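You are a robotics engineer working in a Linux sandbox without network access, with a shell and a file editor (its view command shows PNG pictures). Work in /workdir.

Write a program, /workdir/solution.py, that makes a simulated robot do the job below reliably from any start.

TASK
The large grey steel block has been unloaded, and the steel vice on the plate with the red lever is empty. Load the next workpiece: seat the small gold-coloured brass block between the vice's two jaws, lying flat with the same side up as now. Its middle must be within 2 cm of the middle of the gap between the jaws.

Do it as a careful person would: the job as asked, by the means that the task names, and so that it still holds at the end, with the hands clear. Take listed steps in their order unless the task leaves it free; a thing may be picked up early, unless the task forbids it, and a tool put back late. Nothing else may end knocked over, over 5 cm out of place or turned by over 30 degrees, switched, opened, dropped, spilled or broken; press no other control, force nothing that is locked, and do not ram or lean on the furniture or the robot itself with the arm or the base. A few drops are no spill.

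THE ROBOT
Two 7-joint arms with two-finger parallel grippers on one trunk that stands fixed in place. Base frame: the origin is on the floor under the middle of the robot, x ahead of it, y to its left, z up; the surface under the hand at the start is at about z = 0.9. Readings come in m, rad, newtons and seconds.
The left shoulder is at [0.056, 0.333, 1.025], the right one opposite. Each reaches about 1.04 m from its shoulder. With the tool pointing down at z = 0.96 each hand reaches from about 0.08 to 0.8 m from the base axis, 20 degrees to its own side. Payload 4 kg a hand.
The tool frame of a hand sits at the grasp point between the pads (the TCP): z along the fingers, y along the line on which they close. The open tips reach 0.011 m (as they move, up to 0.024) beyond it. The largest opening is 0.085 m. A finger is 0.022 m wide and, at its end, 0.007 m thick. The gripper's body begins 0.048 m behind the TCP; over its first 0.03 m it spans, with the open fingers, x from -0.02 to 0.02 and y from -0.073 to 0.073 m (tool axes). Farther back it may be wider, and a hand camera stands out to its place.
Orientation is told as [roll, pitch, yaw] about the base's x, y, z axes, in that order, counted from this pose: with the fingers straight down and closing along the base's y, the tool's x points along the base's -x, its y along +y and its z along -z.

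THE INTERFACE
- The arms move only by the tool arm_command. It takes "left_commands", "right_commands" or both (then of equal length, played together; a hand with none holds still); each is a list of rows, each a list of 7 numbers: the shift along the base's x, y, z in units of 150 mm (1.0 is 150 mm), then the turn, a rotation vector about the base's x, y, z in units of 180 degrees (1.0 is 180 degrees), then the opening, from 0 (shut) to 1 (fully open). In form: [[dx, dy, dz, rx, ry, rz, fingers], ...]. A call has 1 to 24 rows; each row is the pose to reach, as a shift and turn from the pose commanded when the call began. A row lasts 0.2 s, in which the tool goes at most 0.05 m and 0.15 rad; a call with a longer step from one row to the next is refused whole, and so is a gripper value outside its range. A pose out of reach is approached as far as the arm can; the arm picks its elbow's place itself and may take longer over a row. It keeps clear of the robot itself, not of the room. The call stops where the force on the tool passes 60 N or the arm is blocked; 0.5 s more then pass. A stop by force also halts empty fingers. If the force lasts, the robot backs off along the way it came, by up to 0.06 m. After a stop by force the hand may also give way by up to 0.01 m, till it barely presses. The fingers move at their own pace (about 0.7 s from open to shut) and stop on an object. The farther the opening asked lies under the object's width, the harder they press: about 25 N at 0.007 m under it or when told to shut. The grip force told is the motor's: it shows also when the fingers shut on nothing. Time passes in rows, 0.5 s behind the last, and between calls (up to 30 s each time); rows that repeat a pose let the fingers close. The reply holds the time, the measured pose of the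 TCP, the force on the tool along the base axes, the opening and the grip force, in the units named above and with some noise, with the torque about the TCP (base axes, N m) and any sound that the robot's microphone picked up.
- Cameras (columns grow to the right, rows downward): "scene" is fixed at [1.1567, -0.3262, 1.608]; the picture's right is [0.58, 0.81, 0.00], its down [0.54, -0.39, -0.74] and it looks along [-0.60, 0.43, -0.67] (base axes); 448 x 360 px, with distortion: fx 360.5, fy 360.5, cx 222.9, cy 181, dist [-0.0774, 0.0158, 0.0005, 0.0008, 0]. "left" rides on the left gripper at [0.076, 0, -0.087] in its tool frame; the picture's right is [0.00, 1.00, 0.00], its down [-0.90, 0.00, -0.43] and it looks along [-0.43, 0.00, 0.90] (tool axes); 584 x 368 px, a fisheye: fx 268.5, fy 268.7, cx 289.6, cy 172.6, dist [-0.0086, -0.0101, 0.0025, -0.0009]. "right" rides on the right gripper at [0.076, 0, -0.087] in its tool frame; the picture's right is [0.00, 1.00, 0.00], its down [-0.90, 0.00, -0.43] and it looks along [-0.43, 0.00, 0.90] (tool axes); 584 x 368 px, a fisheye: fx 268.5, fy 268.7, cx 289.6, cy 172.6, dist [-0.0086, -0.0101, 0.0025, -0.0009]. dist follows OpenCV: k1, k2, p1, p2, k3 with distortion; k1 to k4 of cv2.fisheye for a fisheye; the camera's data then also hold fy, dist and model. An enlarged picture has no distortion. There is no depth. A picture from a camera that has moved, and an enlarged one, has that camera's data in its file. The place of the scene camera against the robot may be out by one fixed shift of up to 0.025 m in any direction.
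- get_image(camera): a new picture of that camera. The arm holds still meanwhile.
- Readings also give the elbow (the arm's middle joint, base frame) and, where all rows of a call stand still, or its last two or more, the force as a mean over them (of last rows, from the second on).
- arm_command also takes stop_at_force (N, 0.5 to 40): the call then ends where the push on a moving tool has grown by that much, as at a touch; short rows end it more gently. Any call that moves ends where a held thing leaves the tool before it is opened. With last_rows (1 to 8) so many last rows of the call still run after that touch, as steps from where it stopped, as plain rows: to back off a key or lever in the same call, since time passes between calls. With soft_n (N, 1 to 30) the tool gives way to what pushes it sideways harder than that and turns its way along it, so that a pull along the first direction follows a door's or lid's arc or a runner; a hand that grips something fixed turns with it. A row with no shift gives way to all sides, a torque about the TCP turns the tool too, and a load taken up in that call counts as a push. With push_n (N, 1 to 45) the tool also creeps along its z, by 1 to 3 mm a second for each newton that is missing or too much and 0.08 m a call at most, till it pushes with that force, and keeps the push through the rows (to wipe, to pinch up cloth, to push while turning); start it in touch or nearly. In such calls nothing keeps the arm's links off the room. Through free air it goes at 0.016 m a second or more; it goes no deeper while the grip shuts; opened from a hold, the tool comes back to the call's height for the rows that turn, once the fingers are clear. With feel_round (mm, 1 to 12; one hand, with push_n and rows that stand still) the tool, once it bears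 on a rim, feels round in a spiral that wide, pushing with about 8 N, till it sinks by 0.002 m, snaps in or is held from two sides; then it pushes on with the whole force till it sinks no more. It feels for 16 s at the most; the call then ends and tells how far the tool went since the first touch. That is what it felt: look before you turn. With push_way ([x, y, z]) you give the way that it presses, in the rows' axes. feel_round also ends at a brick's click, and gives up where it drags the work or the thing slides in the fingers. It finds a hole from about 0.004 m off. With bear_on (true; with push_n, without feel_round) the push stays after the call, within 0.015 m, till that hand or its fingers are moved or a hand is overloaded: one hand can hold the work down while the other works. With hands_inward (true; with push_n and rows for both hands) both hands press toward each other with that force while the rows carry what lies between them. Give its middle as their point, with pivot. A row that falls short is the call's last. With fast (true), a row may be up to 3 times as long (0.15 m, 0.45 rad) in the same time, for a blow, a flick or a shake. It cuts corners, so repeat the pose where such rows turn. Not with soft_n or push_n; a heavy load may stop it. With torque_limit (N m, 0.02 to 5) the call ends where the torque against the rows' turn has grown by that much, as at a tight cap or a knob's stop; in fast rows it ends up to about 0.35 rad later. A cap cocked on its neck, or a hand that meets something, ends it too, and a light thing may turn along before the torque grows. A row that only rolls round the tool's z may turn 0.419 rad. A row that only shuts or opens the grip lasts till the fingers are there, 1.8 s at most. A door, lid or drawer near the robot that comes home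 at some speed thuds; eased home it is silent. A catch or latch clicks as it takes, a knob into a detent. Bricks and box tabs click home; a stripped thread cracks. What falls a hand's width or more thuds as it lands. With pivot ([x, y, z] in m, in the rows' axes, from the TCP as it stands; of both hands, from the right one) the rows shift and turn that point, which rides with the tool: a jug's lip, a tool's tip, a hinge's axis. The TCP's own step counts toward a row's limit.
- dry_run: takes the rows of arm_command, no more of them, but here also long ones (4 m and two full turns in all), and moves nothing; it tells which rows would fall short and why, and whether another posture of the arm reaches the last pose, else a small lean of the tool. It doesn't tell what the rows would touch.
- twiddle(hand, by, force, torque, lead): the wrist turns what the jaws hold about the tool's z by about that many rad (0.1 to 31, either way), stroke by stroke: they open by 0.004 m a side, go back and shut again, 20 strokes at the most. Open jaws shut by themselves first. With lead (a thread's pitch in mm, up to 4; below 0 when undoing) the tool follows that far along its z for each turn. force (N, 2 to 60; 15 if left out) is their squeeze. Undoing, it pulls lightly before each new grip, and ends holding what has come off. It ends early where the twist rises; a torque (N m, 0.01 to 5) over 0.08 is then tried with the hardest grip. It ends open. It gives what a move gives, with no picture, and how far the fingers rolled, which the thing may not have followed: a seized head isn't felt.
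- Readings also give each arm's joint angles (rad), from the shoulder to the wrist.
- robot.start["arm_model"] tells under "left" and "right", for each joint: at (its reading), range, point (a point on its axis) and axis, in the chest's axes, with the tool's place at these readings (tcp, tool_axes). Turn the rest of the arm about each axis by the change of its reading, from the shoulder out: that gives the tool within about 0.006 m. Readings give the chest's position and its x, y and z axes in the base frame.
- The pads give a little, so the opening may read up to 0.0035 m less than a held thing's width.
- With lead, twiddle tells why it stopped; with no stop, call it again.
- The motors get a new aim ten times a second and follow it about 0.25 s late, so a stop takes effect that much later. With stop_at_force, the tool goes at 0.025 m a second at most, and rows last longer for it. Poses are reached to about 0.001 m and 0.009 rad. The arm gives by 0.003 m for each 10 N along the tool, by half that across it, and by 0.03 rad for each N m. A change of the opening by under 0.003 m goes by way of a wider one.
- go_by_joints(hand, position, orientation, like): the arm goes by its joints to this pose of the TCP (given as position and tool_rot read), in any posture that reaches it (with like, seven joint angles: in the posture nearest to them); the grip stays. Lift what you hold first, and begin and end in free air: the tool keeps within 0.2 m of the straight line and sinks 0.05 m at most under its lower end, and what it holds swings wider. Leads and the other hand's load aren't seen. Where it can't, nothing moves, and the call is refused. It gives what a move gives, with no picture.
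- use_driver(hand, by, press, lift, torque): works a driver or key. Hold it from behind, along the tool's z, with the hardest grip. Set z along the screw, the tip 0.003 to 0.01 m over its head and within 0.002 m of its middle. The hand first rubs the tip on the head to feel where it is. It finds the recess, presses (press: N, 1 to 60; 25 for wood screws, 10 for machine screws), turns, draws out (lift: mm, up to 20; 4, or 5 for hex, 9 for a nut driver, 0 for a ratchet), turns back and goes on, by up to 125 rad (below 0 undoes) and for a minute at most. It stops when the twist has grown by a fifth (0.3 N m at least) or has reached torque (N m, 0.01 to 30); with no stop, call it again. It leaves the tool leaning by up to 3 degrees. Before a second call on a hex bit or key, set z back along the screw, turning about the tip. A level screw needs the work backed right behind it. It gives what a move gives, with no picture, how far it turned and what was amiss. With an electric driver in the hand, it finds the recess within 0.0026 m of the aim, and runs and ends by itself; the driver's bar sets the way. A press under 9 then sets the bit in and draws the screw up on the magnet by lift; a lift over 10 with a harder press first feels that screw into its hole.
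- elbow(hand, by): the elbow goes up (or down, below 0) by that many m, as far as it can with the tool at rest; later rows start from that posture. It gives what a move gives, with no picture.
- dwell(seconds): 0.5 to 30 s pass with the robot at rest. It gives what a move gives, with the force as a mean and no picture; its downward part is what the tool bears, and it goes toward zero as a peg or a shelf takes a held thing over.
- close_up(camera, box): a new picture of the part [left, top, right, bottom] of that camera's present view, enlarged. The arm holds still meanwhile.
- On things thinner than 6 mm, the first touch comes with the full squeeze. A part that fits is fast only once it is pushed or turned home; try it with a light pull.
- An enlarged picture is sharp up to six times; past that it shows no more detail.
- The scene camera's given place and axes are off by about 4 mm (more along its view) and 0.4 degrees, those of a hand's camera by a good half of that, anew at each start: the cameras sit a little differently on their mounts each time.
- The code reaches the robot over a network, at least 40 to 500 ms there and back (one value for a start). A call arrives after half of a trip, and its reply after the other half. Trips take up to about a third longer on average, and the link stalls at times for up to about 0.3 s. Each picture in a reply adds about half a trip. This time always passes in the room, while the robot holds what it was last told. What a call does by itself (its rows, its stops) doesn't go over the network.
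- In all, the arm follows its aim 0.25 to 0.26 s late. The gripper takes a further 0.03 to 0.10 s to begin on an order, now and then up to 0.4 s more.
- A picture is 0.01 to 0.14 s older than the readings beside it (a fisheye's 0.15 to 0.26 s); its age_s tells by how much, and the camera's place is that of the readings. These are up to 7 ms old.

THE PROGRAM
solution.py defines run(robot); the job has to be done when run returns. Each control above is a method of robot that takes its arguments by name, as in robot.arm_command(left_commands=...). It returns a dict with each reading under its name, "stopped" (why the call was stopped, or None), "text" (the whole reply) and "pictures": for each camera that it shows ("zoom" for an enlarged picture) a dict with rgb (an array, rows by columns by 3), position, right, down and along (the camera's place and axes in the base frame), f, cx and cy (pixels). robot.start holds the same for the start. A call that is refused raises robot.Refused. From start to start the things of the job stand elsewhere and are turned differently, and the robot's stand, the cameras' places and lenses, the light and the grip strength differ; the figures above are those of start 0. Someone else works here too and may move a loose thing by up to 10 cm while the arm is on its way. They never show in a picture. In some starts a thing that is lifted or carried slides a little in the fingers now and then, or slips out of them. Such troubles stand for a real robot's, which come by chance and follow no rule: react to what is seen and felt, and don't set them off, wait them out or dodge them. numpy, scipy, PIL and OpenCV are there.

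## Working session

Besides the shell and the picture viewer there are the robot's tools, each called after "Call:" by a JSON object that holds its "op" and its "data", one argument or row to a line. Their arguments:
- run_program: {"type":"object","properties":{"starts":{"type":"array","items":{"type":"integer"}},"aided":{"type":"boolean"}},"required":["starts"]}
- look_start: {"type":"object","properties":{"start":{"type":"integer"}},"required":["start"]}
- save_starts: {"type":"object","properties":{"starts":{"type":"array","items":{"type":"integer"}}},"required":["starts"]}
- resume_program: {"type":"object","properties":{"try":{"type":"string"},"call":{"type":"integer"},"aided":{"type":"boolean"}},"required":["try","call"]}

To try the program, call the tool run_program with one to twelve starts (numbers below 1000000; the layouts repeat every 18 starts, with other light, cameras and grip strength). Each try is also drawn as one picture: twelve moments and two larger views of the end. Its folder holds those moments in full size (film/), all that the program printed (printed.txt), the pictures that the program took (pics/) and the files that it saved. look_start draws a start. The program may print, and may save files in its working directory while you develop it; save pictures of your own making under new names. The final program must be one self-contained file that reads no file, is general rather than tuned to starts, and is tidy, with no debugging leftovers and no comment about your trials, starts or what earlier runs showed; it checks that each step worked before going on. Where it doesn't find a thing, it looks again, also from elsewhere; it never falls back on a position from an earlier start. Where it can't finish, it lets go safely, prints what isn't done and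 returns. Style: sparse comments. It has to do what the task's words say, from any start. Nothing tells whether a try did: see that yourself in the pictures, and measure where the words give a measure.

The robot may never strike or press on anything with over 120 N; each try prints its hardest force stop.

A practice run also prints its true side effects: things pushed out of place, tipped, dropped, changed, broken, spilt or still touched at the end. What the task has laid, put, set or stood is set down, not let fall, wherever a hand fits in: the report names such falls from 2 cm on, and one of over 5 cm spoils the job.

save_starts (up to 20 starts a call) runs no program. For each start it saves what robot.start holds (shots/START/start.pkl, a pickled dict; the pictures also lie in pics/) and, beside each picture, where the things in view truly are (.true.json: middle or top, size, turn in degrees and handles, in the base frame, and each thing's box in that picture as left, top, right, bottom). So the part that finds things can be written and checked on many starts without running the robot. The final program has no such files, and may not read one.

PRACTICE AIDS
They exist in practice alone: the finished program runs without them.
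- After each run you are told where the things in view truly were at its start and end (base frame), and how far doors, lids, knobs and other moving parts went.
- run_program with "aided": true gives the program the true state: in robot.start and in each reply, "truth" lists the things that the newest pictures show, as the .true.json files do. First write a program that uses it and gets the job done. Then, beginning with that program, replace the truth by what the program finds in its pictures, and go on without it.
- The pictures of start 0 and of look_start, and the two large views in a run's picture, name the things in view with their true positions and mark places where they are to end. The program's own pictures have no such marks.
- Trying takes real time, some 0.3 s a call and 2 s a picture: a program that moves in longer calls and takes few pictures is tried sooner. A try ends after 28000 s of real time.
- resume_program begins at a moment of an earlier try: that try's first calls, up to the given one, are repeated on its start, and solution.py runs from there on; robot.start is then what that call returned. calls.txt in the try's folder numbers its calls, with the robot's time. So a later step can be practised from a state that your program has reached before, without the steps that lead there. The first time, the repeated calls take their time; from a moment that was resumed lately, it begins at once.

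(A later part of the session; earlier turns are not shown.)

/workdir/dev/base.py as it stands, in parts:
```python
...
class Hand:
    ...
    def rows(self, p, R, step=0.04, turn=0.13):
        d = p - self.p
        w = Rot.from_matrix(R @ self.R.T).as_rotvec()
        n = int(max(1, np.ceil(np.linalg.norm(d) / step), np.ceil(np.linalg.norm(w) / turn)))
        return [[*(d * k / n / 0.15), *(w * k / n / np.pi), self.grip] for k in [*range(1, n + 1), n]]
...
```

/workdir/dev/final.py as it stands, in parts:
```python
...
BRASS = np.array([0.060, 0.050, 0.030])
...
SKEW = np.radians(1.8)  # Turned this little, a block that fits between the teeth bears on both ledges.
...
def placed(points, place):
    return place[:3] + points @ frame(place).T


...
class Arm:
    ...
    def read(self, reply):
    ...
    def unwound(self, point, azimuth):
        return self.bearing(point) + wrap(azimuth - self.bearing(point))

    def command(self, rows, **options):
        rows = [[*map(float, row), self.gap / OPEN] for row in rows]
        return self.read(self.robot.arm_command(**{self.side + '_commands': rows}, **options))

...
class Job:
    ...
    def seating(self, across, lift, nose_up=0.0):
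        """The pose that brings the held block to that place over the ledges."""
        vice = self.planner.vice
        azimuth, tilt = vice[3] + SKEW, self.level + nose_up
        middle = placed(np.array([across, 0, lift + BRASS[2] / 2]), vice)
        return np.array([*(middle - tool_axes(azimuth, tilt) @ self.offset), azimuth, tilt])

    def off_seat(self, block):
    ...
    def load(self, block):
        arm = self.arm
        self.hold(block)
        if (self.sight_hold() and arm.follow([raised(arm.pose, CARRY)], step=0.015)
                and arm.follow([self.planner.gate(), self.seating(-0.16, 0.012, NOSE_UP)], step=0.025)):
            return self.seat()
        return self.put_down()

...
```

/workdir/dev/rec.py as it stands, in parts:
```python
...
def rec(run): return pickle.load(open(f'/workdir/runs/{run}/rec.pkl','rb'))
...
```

```bash
cd /workdir; sed -n 335,560p dev/final.py
```

```text
        rows = [[*map(float, row), self.gap / OPEN] for row in rows]
        return self.read(self.robot.arm_command(**{self.side + '_commands': rows}, **options))

    def follow(self, path, step=0.035, **options):
        path = np.vstack([self.pose, path])
        moves = np.diff(path, axis=0)
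        effort = np.maximum(np.linalg.norm(moves[:, :3], axis=1), 0.3 * np.linalg.norm(moves[:, 3:], axis=1))
        along = np.concatenate([[0], np.cumsum(effort + 1e-9)])
        calls = int(np.ceil(along[-1] / (18 * step)))
        count = int(np.ceil(along[-1] / calls / step))
        pace = np.cumsum([1] if count == 1 else [0.3, 0.7] + [1] * (count - 2) + [0.7, 0.3])
        for call in range(calls):
            marks = (call + pace / pace[-1]) * along[-1] / calls
            poses = np.column_stack([np.interp(marks, along, column) for column in path.T])
            turns = Rotation.from_matrix(tool_axes(poses[:, 3], poses[:, 4]) @ self.axes.T).as_rotvec()
            rows = list(np.hstack([(poses[:, :3] - self.position) / 0.15, turns / np.pi]))
            if not self.command(rows + rows[-1:] * 2, **options):
                return False
        return True

    def rise(self, by):
        heights = np.linspace(0, by, int(by / 0.03) + 2)[1:]
        return self.command([[0, 0, height / 0.15, 0, 0, 0] for height in heights])

    def swing_to(self, pose):
        like = [float(-self.sign * self.bearing(pose)), 0.4, 0.0, 1.3, 0.0, 1.0, 0.0]
        angles = Rotation.from_matrix(tool_axes(*pose[3:]) * [-1, 1, -1]).as_euler('xyz')
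        return self.read(self.robot.go_by_joints(
            hand=self.side, position=pose[:3].tolist(), orientation=angles.tolist(), like=like))

    def park(self):
        place = np.array([0.28, 0.54 * self.sign, 1.24])
        azimuth = self.pose[3] + self.bearing(place) - self.bearing(self.position)
        return self.follow([raised(self.pose, max(0.0, 1.2 - self.pose[2])), [*place, azimuth, 0.0]])

    def tuck_elbow(self):
        outward = self.sign * heading(self.bearing(self.position - self.hand * self.axes[:, 2]) + np.pi / 2)
        if (self.elbow - self.shoulder) @ outward > 0.03:
            self.read(self.robot.elbow(hand=self.side, by=0.1))

    def grip(self, gap):
        self.gap = min(OPEN, gap)
        self.command([np.zeros(6)])

    def holding(self):
        return self.gap == 0 and self.width > 0.02

    def look(self):
        view = View(self.robot.get_image(camera=self.side)['pictures'][self.side], self.axes @ self.camera_shift)
        for points in gripper_outline(self.width):
            view.hide(self.position + points @ self.axes.T)
        return view

    def zoom(self, points, margin):
        pixels = self.camera.project((points - self.position) @ self.axes)
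        size = self.camera.clear.shape[::-1]
        half = min(np.ptp(pixels, axis=0).max() / 2 + margin, min(size) / 2)
        middle = np.clip((pixels.min(0) + pixels.max(0)) / 2, half, np.subtract(size, half))
        box = [int(value) for value in (*(middle - half), *(middle + half))]
        return View(self.robot.close_up(camera=self.side, box=box)['pictures']['zoom'], self.axes @ self.camera_shift)


class Planner:
    """Weighs poses by the room that a row of balls along the arm has, and by how awkward they are."""

    def __init__(self, arm):
        self.arm = arm
        self.boxes = [Box(0, 0, 0, 0.1, 0.1, 2.0), Box(0.15, -0.48 * arm.sign, 0, 0.45, 0.36, 2.0)]
        self.room = np.ones(GRID.shape[:2])
        self.vice = self.tilt = None

    def set_vice(self, place):
        self.vice = place
        tilts = np.radians(np.arange(54, 70, 1.0))
        costs = [self.cost([self.at_vice(0, lift, tilt) for lift in (0, 0.02)], near_vice=True).max()
                 + 0.02 * np.degrees(tilt) for tilt in tilts]
        self.tilt = tilts[np.argmin(costs)]

    def grasp(self, point, azimuth, tilt, floor=BENCH):
        height = 0.021 * np.cos(tilt) + 0.011 * np.sin(tilt) + 0.003
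        point = np.array([*point[:2], floor + height]) - 0.004 * np.sin(tilt) * heading(azimuth)
        return np.array([*point, self.arm.unwound(point, azimuth), tilt])

    def at_vice(self, across, lift, tilt=None):
        return self.grasp(placed(np.array([across, 0, 0]), self.vice), self.vice[3] + SKEW, tilt or self.tilt, LEDGE + lift)

    def gate(self):
        return self.at_vice(-0.16, BENCH + CARRY - LEDGE)

    def balls(self, poses, gap):
        arm, half = self.arm, gap / 2
        hand = np.array([
            [0, half + 0.004, 0.003, 0.012], [0, -half - 0.004, 0.003, 0.012],
            [0, half + 0.012, -0.03, 0.016], [0, -half - 0.012, -0.03, 0.016],
            [0, half / 2 + 0.033, -0.063, 0.021], [0, -half / 2 - 0.033, -0.063, 0.021],
            [0, 0, -0.075, 0.028], [0, 0, -0.115, 0.042], [0.08, 0, -0.105, 0.035], [0.05, 0, -0.165, 0.045],
            [0, 0, -0.16, 0.048], [0, 0, -0.21, 0.05], [0, 0, -0.26, 0.055]])
        axes = tool_axes(poses[:, 3], poses[:, 4])
        wrist = poses[:, :3] - arm.hand * axes[:, :, 2]
        reach = np.linalg.norm(wrist - arm.shoulder, axis=1, keepdims=True)
        out = (wrist - arm.shoulder) / reach
        over = UP - out * out[:, 2:]
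        over /= np.linalg.norm(over, axis=1, keepdims=True)
        along = np.clip((arm.upper ** 2 - arm.fore ** 2 + reach ** 2) / (2 * reach), 0, arm.upper)
        elbow = arm.shoulder + along * out + np.sqrt(arm.upper ** 2 - along ** 2) * over
        share = np.linspace(0, 1, 7)[:, None]
        centres = np.concatenate([
            poses[:, None, :3] + np.einsum('nij,kj->nki', axes, hand[:, :3]),
            wrist[:, None] + share * (elbow - wrist)[:, None],
            arm.shoulder + (0.3 + 0.7 * share) * (elbow - arm.shoulder)[:, None]], 1)
        radii = np.concatenate([hand[:, 3], [0.072] * 7, [0.082] * 7])
        bend = np.arccos(np.clip(np.sum((wrist - elbow) * axes[:, :, 2], 1) / arm.fore, -1, 1))
        return centres, radii, reach[:, 0], bend, np.abs(poses[:, 3] - arm.bearing(wrist))

    def cost(self, poses, gap=OPEN, loaded=False, near_vice=False):
        poses = np.atleast_2d(poses)
        centres, radii, reach, bend, swing = self.balls(poses, gap)
        if loaded:
            centres = np.concatenate([centres, poses[:, None, :3] + 0.015 * UP], 1)
            radii = np.append(radii, 0.04)
        boxes = list(self.boxes)
        if self.vice is not None and not near_vice:
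            for middle, length, width in VICE_HULL:
                x, y, top = placed(middle, self.vice)
                boxes.append(Box(x, y, self.vice[3], length, width, top))
        room = np.ones(len(poses))
        for box in boxes:
            away = centres - [box.x, box.y, box.top]
            out = np.stack([np.abs(away @ heading(box.yaw)) - box.length / 2,
                            np.abs(away @ heading(box.yaw + np.pi / 2)) - box.width / 2, away[..., 2]], -1)
            room = np.minimum(room, (np.linalg.norm(np.maximum(out, 0), axis=-1) - radii).min(1))
        cells = np.clip(((centres - GRID[0, 0]) / CELL)[..., :2].astype(int), 0, np.subtract(self.room.shape, 1))
        low = np.sqrt(np.maximum(0, radii ** 2 - np.maximum(0, centres[..., 2] - BENCH - 0.045) ** 2))
        beside = np.where(low > 0, self.room[cells[..., 0], cells[..., 1]] - low, 1.0).min(1)
        return (ramp(room, 0.045, 0.008) + 0.6 * np.minimum(1.5, ramp(beside, 0.025, 0.0))
                + ramp(reach, 0.68, 0.722) + ramp(reach, 0.38, 0.29) + ramp(bend, 1.7, 2.0)
                + ramp(swing, 1.7, 2.7) + ramp(swing * np.sin(poses[:, 4]), 0.2, 1.3))

    def route(self, start, end, gap=OPEN, loaded=False):
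        best = (np.inf, None)
        lifts = (0.0, 0.02, 0.045) if loaded else (0.0, 0.04, 0.08, 0.12, 0.16, 0.2)
        for lift, turn in itertools.product(lifts, ((0, 1), (0.4, 1), (0, 0.6))):
            height = min(start[2], end[2]) + lift
            first, last = (raised(pose, max(0.0, height - pose[2])) for pose in (start, end))
            path = np.vstack([line(start, first, count=4), line(first, last, turn, 21), line(last, end, count=4)])
            costs = self.cost(path, gap, loaded)
            cost = costs.max() + 0.2 * costs.mean() + (4 if loaded else 0.5) * lift + 0.02 * (turn != (0, 1))
            if cost < best[0]:
                best = (cost, path)
        return best

    def lookouts(self, point):
        poses = [[*(point - 0.15 * tool_axes(azimuth, tilt)[:, 2]), azimuth, tilt]
                 for azimuth in self.arm.bearing(point) + np.array([0, -0.5, 0.5]) for tilt in (0.75, 0.35)]
        costs = self.cost(poses)
        return [np.array(poses[k]) for k in np.argsort(costs, kind='stable')[:3] if costs[k] < 1]

    def grasp_cost(self, grasps, width):
        grasps = np.atleast_2d(grasps)
        return np.maximum(self.cost(grasps, width + SPARE), self.cost(raised(grasps, HOVER), width + SPARE))

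    def loading(self, point, yaw):
        """The leaning grasp that reaches the vice."""
        grasps = [self.grasp(point, yaw + turn, self.tilt) for turn in (0, np.pi)]
        costs = self.grasp_cost(grasps, BRASS[1])
        pick = grasps[np.argmin(costs)]
        way = self.cost(line(raised(pick, CARRY), self.gate()), BRASS[1], loaded=True).max()
        return Plan(max(costs.min(), way), pick, None, BRASS[1])

    def staging_spots(self):
        spots = []
        for across, aside, turn in itertools.product(
                np.arange(0.17, 0.36, 0.03), np.arange(-0.16, 0.09, 0.04), (-0.25, 0, 0.25, 0.5)):
            point = placed(np.array([-across, aside * self.arm.sign, 0]), self.vice)
            yaw = self.vice[3] + turn * self.arm.sign
            spots.append((self.loading(point, yaw).cost, point, yaw))
        return spots

    def plan(self, block):
        """Loads the block from where it lies, or else moves it to a spot from which it can be loaded."""
        direct = self.loading(block, block[3])
        if direct.cost < 0.7:
            return direct
        spots, options = self.staging_spots(), []
        for quarter, lean in itertools.product(range(4), np.radians([0, 12, 24, 36, 48])):
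            width, turn = BRASS[1 - quarter % 2], quarter * np.pi / 2
            pick = self.grasp(block, block[3] + turn, lean)
            first = self.grasp_cost(pick, width)[0]
            for half in (0, np.pi):
                puts = [self.grasp(point, yaw + half + turn, lean) for _, point, yaw in spots]
                for (later, _, _), put, second in zip(spots, puts, self.grasp_cost(puts, width)):
                    total = first + second + later + 0.03 * abs(put[3] - pick[3]) + 0.1 * abs(lean - 0.4)
                    options.append((total, Plan(max(first, second, later), pick, put, width)))
        plans = [(direct.cost - 0.2, direct)]
        for total, plan in sorted(options, key=lambda option: option[0])[:40]:
            way = self.route(raised(plan.pick, CARRY), raised(plan.put, CARRY), plan.width, loaded=True)[0]
            plans.append((total + max(0.0, way - plan.cost), plan._replace(cost=max(plan.cost, way))))
        return min(plans, key=lambda option: option[0])[1]


# The job

class Job:
    def __init__(self, robot):
        self.robot = robot
        self.arm = Arm(robot, 'left')
        self.planner = Planner(self.arm)
        self.offset = self.level = None

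    def do(self):
        block = self.survey()
        self.measure_vice()
        for _ in range(16):
            if block is None:
                block = self.search()
            if self.seated(block):
                return self.leave_vice()
            block = self.reseat(block) if block[2] > BENCH + 0.06 else self.fetch(block)
        raise Unfinished('it did not stay seated in any attempt')

    def travel(self, pose, gap=OPEN):
        arm = self.arm
        self.leave_vice()
        arm.gap = min(OPEN, gap)
        for _ in range(2):
            if arm.follow(self.planner.route(arm.pose, pose, gap)[1]):
```

```bash
cd /workdir; sed -n 296,338p dev/final.py; cat runs/012_start22/log.txt | cut -c1-240 | head -120
```

```text
    return CELL * cv2.distanceTransform((~taken).astype(np.uint8), cv2.DIST_L2, 5)


# Moving

class Arm:
    def __init__(self, robot, side):
        self.robot, self.side = robot, side
        self.sign = 1 if side == 'left' else -1
        model = robot.start['arm_model'][side]
        shoulder, elbow, wrist = np.array(model['point'])[[1, 3, 5]]
        self.shoulder = shoulder + robot.start['chest position']
        self.upper, self.fore, self.hand = np.linalg.norm(
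            [elbow - shoulder, wrist - elbow, model['tcp'] - wrist], axis=1)
        self.gap = OPEN
        self.read(robot.start)
        self.camera = View(robot.start['pictures'][side])
        self.camera.origin = (self.camera.origin - self.position) @ self.axes
        self.camera.axes = self.camera.axes @ self.axes
        self.camera_shift = np.zeros(3)

    def read(self, reply):
        side = self.side
        self.position = np.array(reply[side + '_position'])
        self.axes = Rotation.from_euler('xyz', reply[side + '_tool_rot']).as_matrix() * [-1, 1, -1]
        self.elbow = np.array(reply[side + '_elbow'])
        self.width = reply[side + '_grip_width']
        azimuth = self.unwound(self.position, np.arctan2(self.axes[0, 1], -self.axes[1, 1]))
        self.pose = np.array([*self.position, azimuth, np.arctan2(self.axes[2, 0], -self.axes[2, 2])])
        return reply['stopped'] is None

    def bearing(self, point):
        away = np.asarray(point)[..., :2] - self.shoulder[:2]
        return np.arctan2(away[..., 1], away[..., 0])

    def unwound(self, point, azimuth):
        return self.bearing(point) + wrap(azimuth - self.bearing(point))

    def command(self, rows, **options):
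        rows = [[*map(float, row), self.gap / OPEN] for row in rows]
        return self.read(self.robot.arm_command(**{self.side + '_commands': rows}, **options))

    def follow(self, path, step=0.035, **options):
> survey
  #1 t=3.8 arm 16 [ 0.2793 -0.5403  1.2404] [ 0.     0.001 -1.358] q [-0.127  0.002  0.653  1.23  -0.002  1.911  2.562] F [1.6, 0.1, -0.8] w 0.0853 
  #2 t=4.6 arm 1 [0.3435 0.1539 1.2   ] [0. 0. 0.] q [ 0.529  0.061 -0.024  1.3    0.002  1.778  2.588] F [-0.8, 1.2, -0.1] w 0.0853 
  #3 t=14.7 go_ 0 [0.3599 0.1003 1.22  ] [-0.002  0.152  3.137] q [ 0.972  0.087  0.274  1.222  0.075  1.719 -0.679] F [0.2, -0.8, -0.7] w 0.0853 
  > travel [0.36 0.1  1.22 0.   0.15]
    #4 t=15.9 arm 3 [0.3603 0.0995 1.2198] [-0.002  0.152 -3.138] q [ 0.972  0.091  0.274  1.218  0.077  1.721 -0.689] F [0.2, -0.3, -0.8] w 0.0853 
  < travel None 
  #5 PIC left [0.406, -0.037, 0.915] -3.0 0
  > travel [0.5  0.04 1.22 0.   0.3 ]
    #6 t=18.4 arm 9 [0.5015 0.0404 1.2203] [ 0.007  0.297 -3.138] q [ 0.887  0.382  0.384  0.878  0.007  1.649 -0.546] F [-0.4, -0.5, 1.2] w 0.0853 
  < travel None 
  #7 PIC left [0.406, -0.037, 0.915] -3.0 0
  > travel [0.63 0.04 1.22 0.   0.85]
    #8 t=20.9 arm 9 [0.6286 0.0393 1.2192] [-0.009  0.843  3.136] q [ 1.028  0.33   0.48   1.264  0.396  0.908 -0.761] F [-0.3, -0.7, 0.1] w 0.0853 
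  < travel None 
  #9 PIC left [0.406, -0.037, 0.915] -3.0 0
  #10 PIC scene [0.406, -0.037, 0.915] -3.0 0
  = find_steel 0.31 [ 0.5573  0.2918  0.9812 -0.0297  0.      0.    ]
  = find_vice 0.45 [ 0.9054 -0.0016  1.007   5.9373  0.      0.    ]
  = fit_brass 0.58 [ 0.4059 -0.036   0.9166  3.083   0.      0.    ]
  = fit_brass 0.12 [ 0.5318 -0.3247  0.9093  1.7666  0.      0.    ]
  = fit_brass 0.38 [ 0.4057 -0.0374  0.9138  0.0275  0.      0.    ]
  = fit_brass 0.02 [ 0.5063 -0.2955  0.921   1.6715  0.      0.    ]
  = fit_brass 0.06 [ 0.5351 -0.3936  0.9148  1.4833  0.      0.    ]
  = fit_brass 0.04 [0.8507 0.0165 0.9138 1.3511 0.     0.    ]
  = fit_brass 0.13 [ 0.9685 -0.0112  0.9166  2.9314  0.      0.    ]
< survey [ 0.4059 -0.036   0.9166  3.083   0.      0.    ] 
> measure_vice
  > travel [ 0.8082  0.0334  1.0961 -0.3144  0.9599]
    #11 t=31.8 arm 11 [0.8078 0.0333 1.097 ] [0.005 0.969 2.835] q [ 0.44   0.634  0.066  1.232  0.124  0.314 -0.195] F [0.4, 0.5, -0.6] w 0.0853 
  < travel None 
  > sight_gap 0.003
    #12 PIC zoom [0.406, -0.037, 0.915] -3.0 0
  < sight_gap True [ 0.8984 -0.0006  1.012   5.9518  0.      0.    ] shift [ 0.0005  0.     -0.0011] tilt 55
  #13 t=34.8 arm 9 [0.8858 0.0046 1.0508] [-0.005  0.96   2.835] q [ 0.426  0.888  0.058  0.88   0.11   0.422 -0.185] F [-0.1, -0.9, 0.5] w 0.0853 
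  > sight_gap 0.001
    #14 PIC zoom [0.406, -0.037, 0.915] -3.0 0
  < sight_gap True [ 0.8989 -0.0004  1.012   5.9501  0.      0.    ] shift [-0.0002 -0.      0.0004] tilt 55
< measure_vice None 
> fetch [ 0.4059 -0.036   0.9166  3.083   0.      0.    ]
  > plan [ 0.4059 -0.036   0.9166  3.083   0.      0.    ]
  < plan Plan(cost=np.float64(0.21570758802642337), pick=array([ 0.4051, -0.036 ,  0.9258, -0.0586,  0.2094]), put=array([ 0.5826,  0.0665,  0.9258, -0.0831,  0.2094]), width=np.float64(0.05)) 
  > travel [ 0.4051 -0.036   0.9858 -0.0586  0.2094] 0.07400000000000001
    #15 t=38.6 arm 10 [0.7344 0.0554 1.0968] [0.004 0.954 2.841] q [ 0.525  0.464  0.148  1.52   0.15   0.216 -0.255] F [-0.2, 0.5, 0.0] w 0.0853 
    #16 t=42.2 arm 15 [ 0.4072 -0.0358  0.9874] [0.003 0.211 3.086] q [ 1.103  0.414  0.29   1.562  0.038  1.03  -0.806] F [0.1, -0.6, 0.5] w 0.0742 
  < travel None 
  > spot
    #17 PIC left [0.406, -0.037, 0.915] -3.0 0
    = fit_brass 0.62 [ 0.4056 -0.0371  0.9155 -0.0515  0.      0.    ]
  < spot [ 0.4056 -0.0371  0.9155 -0.0515  0.      0.    ] 
  > take [ 0.4048 -0.0371  0.9258 -0.0515  0.2094] 0.05
    #18 t=43.9 arm 3 [ 0.4039 -0.037   0.9614] [-0.003  0.209  3.086] q [ 1.108  0.442  0.284  1.607  0.04   0.963 -0.822] F [0.2, 0.2, 0.9] w 0.0742 
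    #19 t=46.9 arm 12 [ 0.404  -0.037   0.9239] [0.    0.21  3.091] q [ 1.101  0.487  0.278  1.67   0.031  0.855 -0.833] F [-0.1, 1.1, 0.1] w 0.0742 
    #20 t=48.5 arm 1 [ 0.404  -0.037   0.9241] [0.    0.21  3.091] q [ 1.101  0.487  0.278  1.67   0.031  0.857 -0.833] F [0.9, -1.3, 0.1] w 0.0503 
  < take True 
  #21 t=50.3 arm 6 [ 0.4052 -0.0371  0.9432] [-0.002  0.21   3.091] q [ 1.101  0.464  0.279  1.637  0.035  0.913 -0.829] F [0.2, 0.2, -8.0] w 0.0503 
  #22 t=54.1 arm 16 [0.5816 0.0671 0.9443] [0.002 0.211 3.056] q [ 0.67   0.6    0.272  1.395 -0.094  0.967 -0.326] F [0.2, 0.0, -7.8] w 0.0503 
  > put_down
    > let_go
      #23 t=57.5 arm 18 [0.5816 0.0666 0.9241] [0.    0.211 3.056] q [ 0.67   0.621  0.267  1.426 -0.098  0.916 -0.328] F [0.0, 0.0, -5.8] w 0.0503 stopped in row 14 (left hand): the force on the tool changed by as much as was asked; the 
      #24 t=58.5 arm 1 [0.5817 0.0666 0.9244] [0.    0.211 3.056] q [ 0.668  0.621  0.267  1.426 -0.098  0.916 -0.328] F [-0.1, -0.2, -0.2] w 0.0748 
      #25 t=59.7 arm 3 [0.5825 0.0663 0.9837] [0.    0.209 3.056] q [ 0.668  0.569  0.272  1.314 -0.08   1.079 -0.335] F [0.6, -0.1, -1.0] w 0.0748 
    < let_go None 
    > spot
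      #26 PIC left [0.584, 0.067, 0.915] -5.0 0
      = fit_brass 0.57 [0.583  0.0663 0.9141 3.0575 0.     0.    ]
    < spot [0.583  0.0663 0.9141 3.0575 0.     0.    ] 
  < put_down [0.583  0.0663 0.9141 3.0575 0.     0.    ] 
< fetch [0.583  0.0663 0.9141 3.0575 0.     0.    ] 
> fetch [0.583  0.0663 0.9141 3.0575 0.     0.    ]
  > plan [0.583  0.0663 0.9141 3.0575 0.     0.    ]
  < plan Plan(cost=np.float64(0.21570758802642337), pick=array([ 0.5797,  0.0665,  0.9241, -0.0841,  0.9599]), put=None, width=np.float64(0.05)) 
  > travel [ 0.5797  0.0665  0.9841 -0.0841  0.9599] 0.07400000000000001
    #27 t=63.0 arm 11 [0.5791 0.0665 0.9847] [0.004 0.964 3.062] q [ 1.513  0.628  1.129  2.101  0.321 -0.131 -0.988] F [0.3, 0.6, -0.2] w 0.0748 
  < travel None 
  > spot
    #28 PIC left [0.584, 0.067, 0.915] -5.0 0
    = fit_brass 0.67 [ 0.583   0.0666  0.9134 -0.0865  0.      0.    ]
    = fit_brass 0.19 [ 0.9186  0.0101  0.9135 -0.0911  0.      0.    ]
  < spot [ 0.583   0.0666  0.9134 -0.0865  0.      0.    ] 
  > take [ 0.5798  0.0668  0.9241 -0.0865  0.9599] 0.05
    #29 t=64.9 arm 3 [0.5792 0.0676 0.9584] [0.002 0.962 3.062] q [ 1.484  0.696  1.105  2.129  0.29  -0.209 -1.002] F [0.0, -0.1, -1.5] w 0.0748 
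    #30 t=67.7 arm 11 [0.5813 0.0658 0.925 ] [-0.003  0.955  3.049] q [ 1.445  0.787  1.072  2.145  0.295 -0.297 -1.063] F [0.1, -0.7, 1.0] w 0.0748 
    #31 t=69.4 arm 1 [0.5813 0.0662 0.9253] [-0.002  0.955  3.053] q [ 1.445  0.785  1.073  2.147  0.295 -0.297 -1.063] F [-0.9, -0.5, 0.0] w 0.05 
  < take True 
  > load [ 0.583   0.0666  0.9134 -0.0865  0.      0.    ]
    > sight_hold
      #32 PIC zoom [0.584, 0.066, 0.915] -6.0 0
      = fit_brass 0.75 [ 0.5828  0.0655  0.9146 -0.0951  0.012   0.    ]
    < sight_hold True off [-320.3034  -41.0848 -112.3811] pitch 0.69 level 55.4
    #33 t=71.6 arm 6 [0.5819 0.066  0.9429] [-0.004  0.955  3.049] q [ 1.456  0.735  1.082  2.129  0.314 -0.244 -1.042] F [-0.1, -0.1, -7.2] w 0.05 
    #34 t=76.4 arm 21 [0.7433 0.0523 0.9554] [ 0.005  0.965 -2.627] q [ 1.07   1.019  0.806  1.164  0.33   0.75  -1.428] F [0.0, -0.9, -7.6] w 0.05 
    #35 t=79.4 arm 21 [0.744  0.0546 0.9639] [ 0.     0.97  -2.171] q [ 0.749  1.393  0.848  0.033  0.141  1.759 -1.51 ] F [-0.4, 0.0, -7.1] w 0.05 
    TEXT left hand out of reach, approached as far as the arm can: row 8 (row 8: joint 4 at its end (1 is at the shoulder); short by 0.003 m and 0.122 rad)
> let_go
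  #37 t=83.2 arm 16 [0.7447 0.0548 0.9398] [-0.002  0.967 -2.171] q [ 0.798  1.379  0.846  0.19   0.141  1.653 -1.548] F [-0.4, -0.1, -7.8] w 0.05 
  #38 t=86.0 arm 16 [0.7429 0.0555 0.9256] [ 0.004  0.969 -2.166] q [ 0.829  1.372  0.845  0.286  0.147  1.588 -1.576] F [-0.8, -0.7, -5.2] w 0.05 stopped in row 11 (left hand): the force on the tool changed by as much as was asked; the 
  #39 t=87.0 arm 1 [0.743  0.0554 0.9261] [ 0.005  0.971 -2.166] q [ 0.829  1.372  0.845  0.284  0.147  1.59  -1.576] F [-0.4, -0.7, 0.2] w 0.0746 
  #40 t=88.6 arm 3 [0.7425 0.056  0.9862] [ 0.008  0.967 -2.168] q [ 0.749  1.36   0.871  0.035  0.122  1.772 -1.484] F [-0.1, -0.2, -0.8] w 0.0746 
< let_go None 
```

```bash
cd /workdir/dev; python3 - <<'E'
s=open('final.py').read()
s=s.replace("""        azimuth, tilt = vice[3] + SKEW, self.level + nose_up
        middle = placed(np.array([across, 0, lift + BRASS[2] / 2]), vice)
""","""        middle = placed(np.array([across, 0, lift + BRASS[2] / 2]), vice)
        azimuth, tilt = self.arm.unwound(middle, vice[3] + SKEW), self.level + nose_up
""")
s=s.replace("""            if not self.command(rows + rows[-1:] * 2, **options):
                return False
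""","""            if not self.command(rows + rows[-1:] * 2, **options) or not self.near(poses[-1]):
                return False
""")
s=s.replace("""    def rise(self, by):
""","""    def near(self, pose):
        return np.linalg.norm(self.position - pose[:3]) < 0.015 and np.abs(self.pose - pose)[3:].max() < 0.06

    def rise(self, by):
""")
open('final.py','w').write(s)
E
cat final.py wrap.py > ../solution.py; python3 - <<'E'
import pickle
for r in ('012_start19','012_start22'):
    R=pickle.load(open(f'/workdir/runs/{r}/rec.pkl','rb'))
    for k,v in R[3][2].items(): print(r,k,{a:b for a,b in v.items() if a in('centre','top','yaw','size')})
E
cat rec.py lib.py
```

```text
012_start19 brass blank {'centre': [0.574, 0.086, 0.915], 'size': [0.06, 0.05, 0.03], 'yaw': 48.0}
012_start19 vice jaws {'top': [0.95, 0.0, 1.012], 'size': [0.12, 0.064], 'yaw': -109.0}
012_start19 swarf curl {'centre': [0.57, -0.187, 0.909], 'size': [0.024, 0.01, 0.011], 'yaw': -99.0}
012_start19 swarf tin {'centre': [0.59, -0.187, 0.925], 'size': [0.09, 0.088, 0.05], 'yaw': -90.0}
012_start19 large grey steel block {'centre': [0.38, 0.3, 0.983], 'size': [0.178, 0.065, 0.166], 'yaw': -90.0}
012_start19 red T-handle vice wrench {'centre': [0.599, -0.068, 0.912], 'size': [0.11, 0.152, 0.025], 'yaw': -85.0}
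012_start19 paint brush {'centre': [0.58, -0.377, 0.908], 'size': [0.22, 0.051, 0.017], 'yaw': -82.0}
012_start19 aluminium blank {'centre': [0.76, -0.307, 0.92], 'size': [0.09, 0.065, 0.04], 'yaw': -86.0}
012_start19 front vice jaw {'centre': [0.91, 0.014, 0.996]}
012_start19 brass vice spindle {'centre': [0.947, 0.001, 0.969]}
012_start19 steel centring vice {'centre': [0.95, 0.0, 0.945], 'size': [0.125, 0.138, 0.079], 'yaw': -109.0}
012_start19 red plate lock lever {'centre': [0.881, -0.126, 0.923]}
012_start19 back vice jaw {'centre': [0.99, -0.014, 0.996]}
012_start22 brass blank {'centre': [0.406, -0.037, 0.915], 'size': [0.06, 0.05, 0.03], 'yaw': -3.0}
012_start22 vice jaws {'top': [0.9, 0.0, 1.012], 'size': [0.12, 0.064], 'yaw': -109.0}
012_start22 large grey steel block {'centre': [0.33, 0.3, 0.983], 'size': [0.178, 0.065, 0.166], 'yaw': -90.0}
012_start22 red T-handle vice wrench {'centre': [0.549, -0.083, 0.912], 'size': [0.11, 0.152, 0.025], 'yaw': -85.0}
012_start22 swarf tin {'centre': [0.54, -0.202, 0.925], 'size': [0.09, 0.088, 0.05], 'yaw': -90.0}
012_start22 blue shop rag {'centre': [0.572, 0.368, 0.901]}
012_start22 paint brush {'centre': [0.53, -0.392, 0.908], 'size': [0.22, 0.051, 0.017], 'yaw': -82.0}
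012_start22 swarf curl {'centre': [0.52, -0.202, 0.909], 'size': [0.024, 0.01, 0.011], 'yaw': -99.0}
012_start22 front vice jaw {'centre': [0.86, 0.014, 0.996]}
012_start22 brass vice spindle {'centre': [0.897, 0.001, 0.969]}
012_start22 steel centring vice {'centre': [0.9, 0.0, 0.945], 'size': [0.125, 0.138, 0.079], 'yaw': -109.0}
012_start22 back vice jaw {'centre': [0.94, -0.014, 0.996]}
012_start22 red plate lock lever {'centre': [0.831, -0.126, 0.923]}
import pickle, numpy as np, cv2
def rec(run): return pickle.load(open(f'/workdir/runs/{run}/rec.pkl','rb'))
def sheet(ims,out,cols=3,scale=1.0):
    ims=[cv2.resize(i,None,fx=scale,fy=scale,interpolation=cv2.INTER_AREA) for i in ims]
    h=max(i.shape[0] for i in ims); w=max(i.shape[1] for i in ims)
    m=np.zeros((h*((len(ims)+cols-1)//cols),w*min(cols,len(ims)),3),np.uint8)
    for k,i in enumerate(ims): m[h*(k//cols):h*(k//cols)+i.shape[0],w*(k%cols):w*(k%cols)+i.shape[1]]=i
    cv2.imwrite(out,m[:,:,::-1])
def last(R,tag): return [r for r in R if r[0]==tag][-1]
import sys, glob, time, os
sys.path.insert(0,'/workdir/dev')
from rec import *
log=lambda *a:None
exec(open('/workdir/dev/motion.py').read()); exec(open('/workdir/dev/vision.py').read())
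np.set_printoptions(precision=2,suppress=True,linewidth=200)
RUNS=sorted(os.path.basename(os.path.dirname(p)) for p in glob.glob('/workdir/runs/01[01]_*/rec.pkl'))
AZ=np.radians(-19)
def draw(view,shape,place,box=None,scale=2,gamma=0.7,im=None,color=(255,0,0)):
    rgb=view.picture['rgb']; l,t,r,b=box or (0,0,rgb.shape[1],rgb.shape[0])
    if im is None:
        im=((rgb[t:b,l:r]/255.)**gamma*255*(0.6+0.4*view.clear[t:b,l:r,None])).astype(np.uint8)
        im=cv2.resize(im,None,fx=scale,fy=scale,interpolation=cv2.INTER_CUBIC)
    R=frame(place); eye=R.T@(view.origin-place[:3])
    seen=np.einsum('nj,nfj->nf',eye-shape.points,shape.faces).max(1)>0
    for x,y in view.project(shape.points[seen]@R.T+place[:3]): cv2.circle(im,(int(round((x-l+.5)*scale-.5)),int(round((y-t+.5)*scale-.5))),1,color,-1)
    return im
def tblock(r):
    b=r[2]['brass blank']; return np.array([*b['centre'],np.radians(b['yaw']),0,0])
def tvice(r): return np.array([*r[2]['vice jaws']['top'],AZ,0,0])
def hview(r): return View(r[1],gripper_outline(r[4]['pose'][:3],r[4]['axes'],r[4]['width'])) if r[4] and 'scene' not in r[0] else View(r[1])
def err(p,T,period=2*np.pi):
    if p is None: return 'none'
    return '%5.1f %5.1f %5.1f %5.1f'%(*((p-T)[:3]*1000),np.degrees((p[3]-T[3]+period/2)%period-period/2))
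```

Call:
{"op": "run_program", "data": {
  "starts": [19,22,23,33],
  "aided": true
}}

```text
start 19: the program ran to its end; ended at 171 s after 84 calls; force stops 0; side effects: none; picture: runs/013_start19/film.png
truly, at the start (base frame, m): brass blank middle [0.574, 0.086, 0.915], turned 48.0 degrees; vice jaws top [0.95, 0.0, 1.012], turned -109.0 degrees; swarf curl middle [0.57, -0.187, 0.909], turned -99.0 degrees; swarf tin middle [0.59, -0.187, 0.925], turned -90.0 degrees; large grey steel block middle [0.38, 0.3, 0.983], turned -90.0 degrees; swarf curl middle [0.583, -0.19, 0.909], turned -93.0 degrees; red T-handle vice wrench middle [0.599, -0.068, 0.912], turned -85.0 degrees; swarf curl middle [0.597, -0.187, 0.909], turned -87.0 degrees; swarf curl middle [0.61, -0.19, 0.909], turned -81.0 degrees; paint brush middle [0.58, -0.377, 0.908], turned -82.0 degrees; aluminium blank middle [0.76, -0.307, 0.92], turned -86.0 degrees
truly, at the end (base frame, m): brass blank middle [0.95, 0.002, 1.027], turned -15.0 degrees; vice jaws top [0.95, 0.0, 1.012], turned -109.0 degrees; front vice jaw middle [0.91, 0.014, 0.996], slid to 0.0004 (shut -0.012, open 0.022); brass vice spindle middle [0.947, 0.001, 0.969], turned to -64.7 degrees (shut -3960.0, open 2160.0); steel centring vice middle [0.95, 0.0, 0.945], turned -109.0 degrees; back vice jaw middle [0.99, -0.014, 0.996], slid to 0.0004 (shut -0.012, open 0.022); red plate lock lever middle [0.881, -0.126, 0.923], turned to 0.0 degrees (shut 0.0, open 60.0); red T-handle vice wrench middle [0.599, -0.068, 0.912], turned -85.0 degrees; swarf curl middle [0.61, -0.19, 0.909], turned -81.0 degrees; swarf tin middle [0.59, -0.187, 0.925], turned -90.0 degrees; swarf curl middle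 [0.597, -0.187, 0.909], turned -87.0 degrees; swarf curl middle [0.583, -0.19, 0.909], turned -93.0 degrees; swarf curl middle [0.57, -0.187, 0.909], turned -99.0 degrees; aluminium blank middle [0.76, -0.307, 0.92], turned -86.0 degrees; blue shop rag middle [0.622, 0.368, 0.901]
truly, parts that move: front vice jaw slides from -12 (shut) to 22 (open) mm: 0.4 at the start, 0.4 to 0.4 on the way, 0.4 at the end; brass vice spindle turns from -3960 (shut) to 2160 (open) degrees: -65 at the start, -65 to -64.7 on the way, -64.7 at the end; red plate lock lever turns from 0 (shut) to 60 (open) degrees: 0 at the start, 0 to 0 on the way, 0 at the end; back vice jaw slides from -12 (shut) to 22 (open) mm: 0.4 at the start, 0.4 to 0.4 on the way, 0.4 at the end
INSPECT [4.2  0.99 0.5 ] [-17.1  -7.4   1.1]
INSPECT [ 0.84  2.35 -1.47] [-14.6   0.5   0.1]
The brass block is seated between the jaws.

start 22: the program ran to its end; ended at 148 s after 75 calls; force stops 0; side effects: none; picture: runs/013_start22/film.png
truly, at the start (base frame, m): brass blank middle [0.406, -0.037, 0.915], turned -3.0 degrees; vice jaws top [0.9, 0.0, 1.012], turned -109.0 degrees; large grey steel block middle [0.33, 0.3, 0.983], turned -90.0 degrees; red T-handle vice wrench middle [0.549, -0.083, 0.912], turned -85.0 degrees; swarf tin middle [0.54, -0.202, 0.925], turned -90.0 degrees; blue shop rag middle [0.572, 0.368, 0.901]; paint brush middle [0.53, -0.392, 0.908], turned -82.0 degrees
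truly, at the end (base frame, m): brass blank middle [0.899, 0.0, 1.027], turned -17.0 degrees; vice jaws top [0.9, 0.0, 1.012], turned -109.0 degrees; front vice jaw middle [0.86, 0.014, 0.996], slid to 0.0004 (shut -0.012, open 0.022); brass vice spindle middle [0.897, 0.001, 0.969], turned to -65.0 degrees (shut -3960.0, open 2160.0); steel centring vice middle [0.9, 0.0, 0.945], turned -109.0 degrees; back vice jaw middle [0.94, -0.014, 0.996], slid to 0.0004 (shut -0.012, open 0.022); red plate lock lever middle [0.831, -0.126, 0.923], turned to 0.0 degrees (shut 0.0, open 60.0); red T-handle vice wrench middle [0.549, -0.083, 0.912], turned -85.0 degrees; swarf curl middle [0.56, -0.205, 0.909], turned -81.0 degrees; swarf tin middle [0.54, -0.202, 0.925], turned -90.0 degrees; swarf curl middle [0.547, -0.202, 0.909], turned -87.0 degrees; swarf curl middle [0.533, -0.205, 0.909], turned -93.0 degrees; blue shop rag middle [0.572, 0.368, 0.901]; aluminium blank middle [0.71, -0.322, 0.92], turned -86.0 degrees; paint brush middle [0.53, -0.392, 0.908], turned -82.0 degrees
truly, parts that move: front vice jaw slides from -12 (shut) to 22 (open) mm: 0.4 at the start, 0.4 to 0.4 on the way, 0.4 at the end; brass vice spindle turns from -3960 (shut) to 2160 (open) degrees: -65 at the start, -65 to -65 on the way, -65 at the end; back vice jaw slides from -12 (shut) to 22 (open) mm: 0.4 at the start, 0.4 to 0.4 on the way, 0.4 at the end; red plate lock lever turns from 0 (shut) to 60 (open) degrees: 0 at the start, 0 to 0 on the way, 0 at the end
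STOP 38 ['load'] stopped in row 12 (left hand): the held thing left the tool; the commanded pose is now the
TEXT 48 heard: thud
STOP 48 ['load'] stopped in row 10 (left hand): the held thing left the tool; the commanded pose is now the
INSPECT [-1.05 -0.24 -0.69] [-17.2   0.4   0.1]
The brass block is seated between the jaws.

start 23: the program ran to its end; ended at 114 s after 51 calls; force stops 0; side effects: none; picture: runs/013_start23/film.png
truly, at the start (base frame, m): brass blank middle [0.276, 0.019, 0.915], turned 167.0 degrees; vice jaws top [0.9, 0.0, 1.012], turned -109.0 degrees; large grey steel block middle [0.33, 0.3, 0.983], turned -90.0 degrees; red T-handle vice wrench middle [0.549, -0.183, 0.912], turned -85.0 degrees; swarf tin middle [0.54, -0.302, 0.925], turned -90.0 degrees; blue shop rag middle [0.572, 0.368, 0.901]
truly, at the end (base frame, m): brass blank middle [0.899, 0.0, 1.027], turned 163.0 degrees; vice jaws top [0.9, 0.0, 1.012], turned -109.0 degrees; front vice jaw middle [0.86, 0.014, 0.996], slid to 0.0004 (shut -0.012, open 0.022); brass vice spindle middle [0.897, 0.001, 0.969], turned to -65.0 degrees (shut -3960.0, open 2160.0); steel centring vice middle [0.9, 0.0, 0.945], turned -109.0 degrees; back vice jaw middle [0.94, -0.014, 0.996], slid to 0.0004 (shut -0.012, open 0.022); red plate lock lever middle [0.831, -0.126, 0.923], turned to 0.0 degrees (shut 0.0, open 60.0); red T-handle vice wrench middle [0.549, -0.183, 0.912], turned -85.0 degrees; blue shop rag middle [0.572, 0.368, 0.901]; paint brush middle [0.53, -0.492, 0.908], turned -82.0 degrees; swarf curl middle [0.56, -0.305, 0.909], turned -81.0 degrees; swarf tin middle [0.54, -0.302, 0.925], turned -90.0 degrees; swarf curl middle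 [0.547, -0.302, 0.909], turned -87.0 degrees
truly, parts that move: front vice jaw slides from -12 (shut) to 22 (open) mm: 0.4 at the start, 0.4 to 0.4 on the way, 0.4 at the end; brass vice spindle turns from -3960 (shut) to 2160 (open) degrees: -65 at the start, -65 to -65 on the way, -65 at the end; back vice jaw slides from -12 (shut) to 22 (open) mm: 0.4 at the start, 0.4 to 0.4 on the way, 0.4 at the end; red plate lock lever turns from 0 (shut) to 60 (open) degrees: 0 at the start, 0 to 0 on the way, 0 at the end
INSPECT [-0.47 -0.63 -0.08] [-17.4   0.5  -0.1]
The brass block is seated between the jaws.

start 33: the program ran to its end; ended at 121 s after 52 calls; force stops 0; side effects: none; picture: runs/013_start33/film.png
truly, at the start (base frame, m): brass blank middle [0.338, 0.127, 0.915], turned -81.0 degrees; vice jaws top [0.9, 0.0, 1.012], turned -109.0 degrees; large grey steel block middle [0.33, 0.3, 0.983], turned -90.0 degrees; red T-handle vice wrench middle [0.482, -0.251, 0.912], turned -85.0 degrees; swarf tin middle [0.473, -0.37, 0.925], turned -90.0 degrees; swarf curl middle [0.48, -0.37, 0.909], turned -87.0 degrees; swarf curl middle [0.493, -0.373, 0.909], turned -81.0 degrees; blue shop rag middle [0.572, 0.368, 0.901]
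truly, at the end (base frame, m): brass blank middle [0.9, 0.001, 1.027], turned -17.0 degrees; vice jaws top [0.9, 0.0, 1.012], turned -109.0 degrees; front vice jaw middle [0.86, 0.014, 0.996], slid to 0.0004 (shut -0.012, open 0.022); brass vice spindle middle [0.897, 0.001, 0.969], turned to -65.0 degrees (shut -3960.0, open 2160.0); steel centring vice middle [0.9, 0.0, 0.945], turned -109.0 degrees; back vice jaw middle [0.94, -0.014, 0.996], slid to 0.0004 (shut -0.012, open 0.022); red plate lock lever middle [0.831, -0.126, 0.923], turned to 0.0 degrees (shut 0.0, open 60.0); paint brush middle [0.463, -0.56, 0.908], turned -82.0 degrees; blue shop rag middle [0.572, 0.368, 0.901]; swarf curl middle [0.453, -0.37, 0.909], turned -99.0 degrees; swarf tin middle [0.473, -0.37, 0.925], turned -90.0 degrees; swarf curl middle [0.466, -0.373, 0.909], turned -93.0 degrees; swarf curl middle [0.48, -0.37, 0.909], turned -87.0 degrees; swarf curl middle [0.493, -0.373, 0.909], turned -81.0 degrees
truly, parts that move: front vice jaw slides from -12 (shut) to 22 (open) mm: 0.4 at the start, 0.4 to 0.4 on the way, 0.4 at the end; brass vice spindle turns from -3960 (shut) to 2160 (open) degrees: -65 at the start, -65 to -65 on the way, -65 at the end; back vice jaw slides from -12 (shut) to 22 (open) mm: 0.4 at the start, 0.4 to 0.4 on the way, 0.4 at the end; red plate lock lever turns from 0 (shut) to 60 (open) degrees: 0 at the start, 0 to 0 on the way, 0 at the end
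INSPECT [-0.18  1.13 -0.65] [-17.    0.5  -0.2]
The brass block is seated between the jaws.
```

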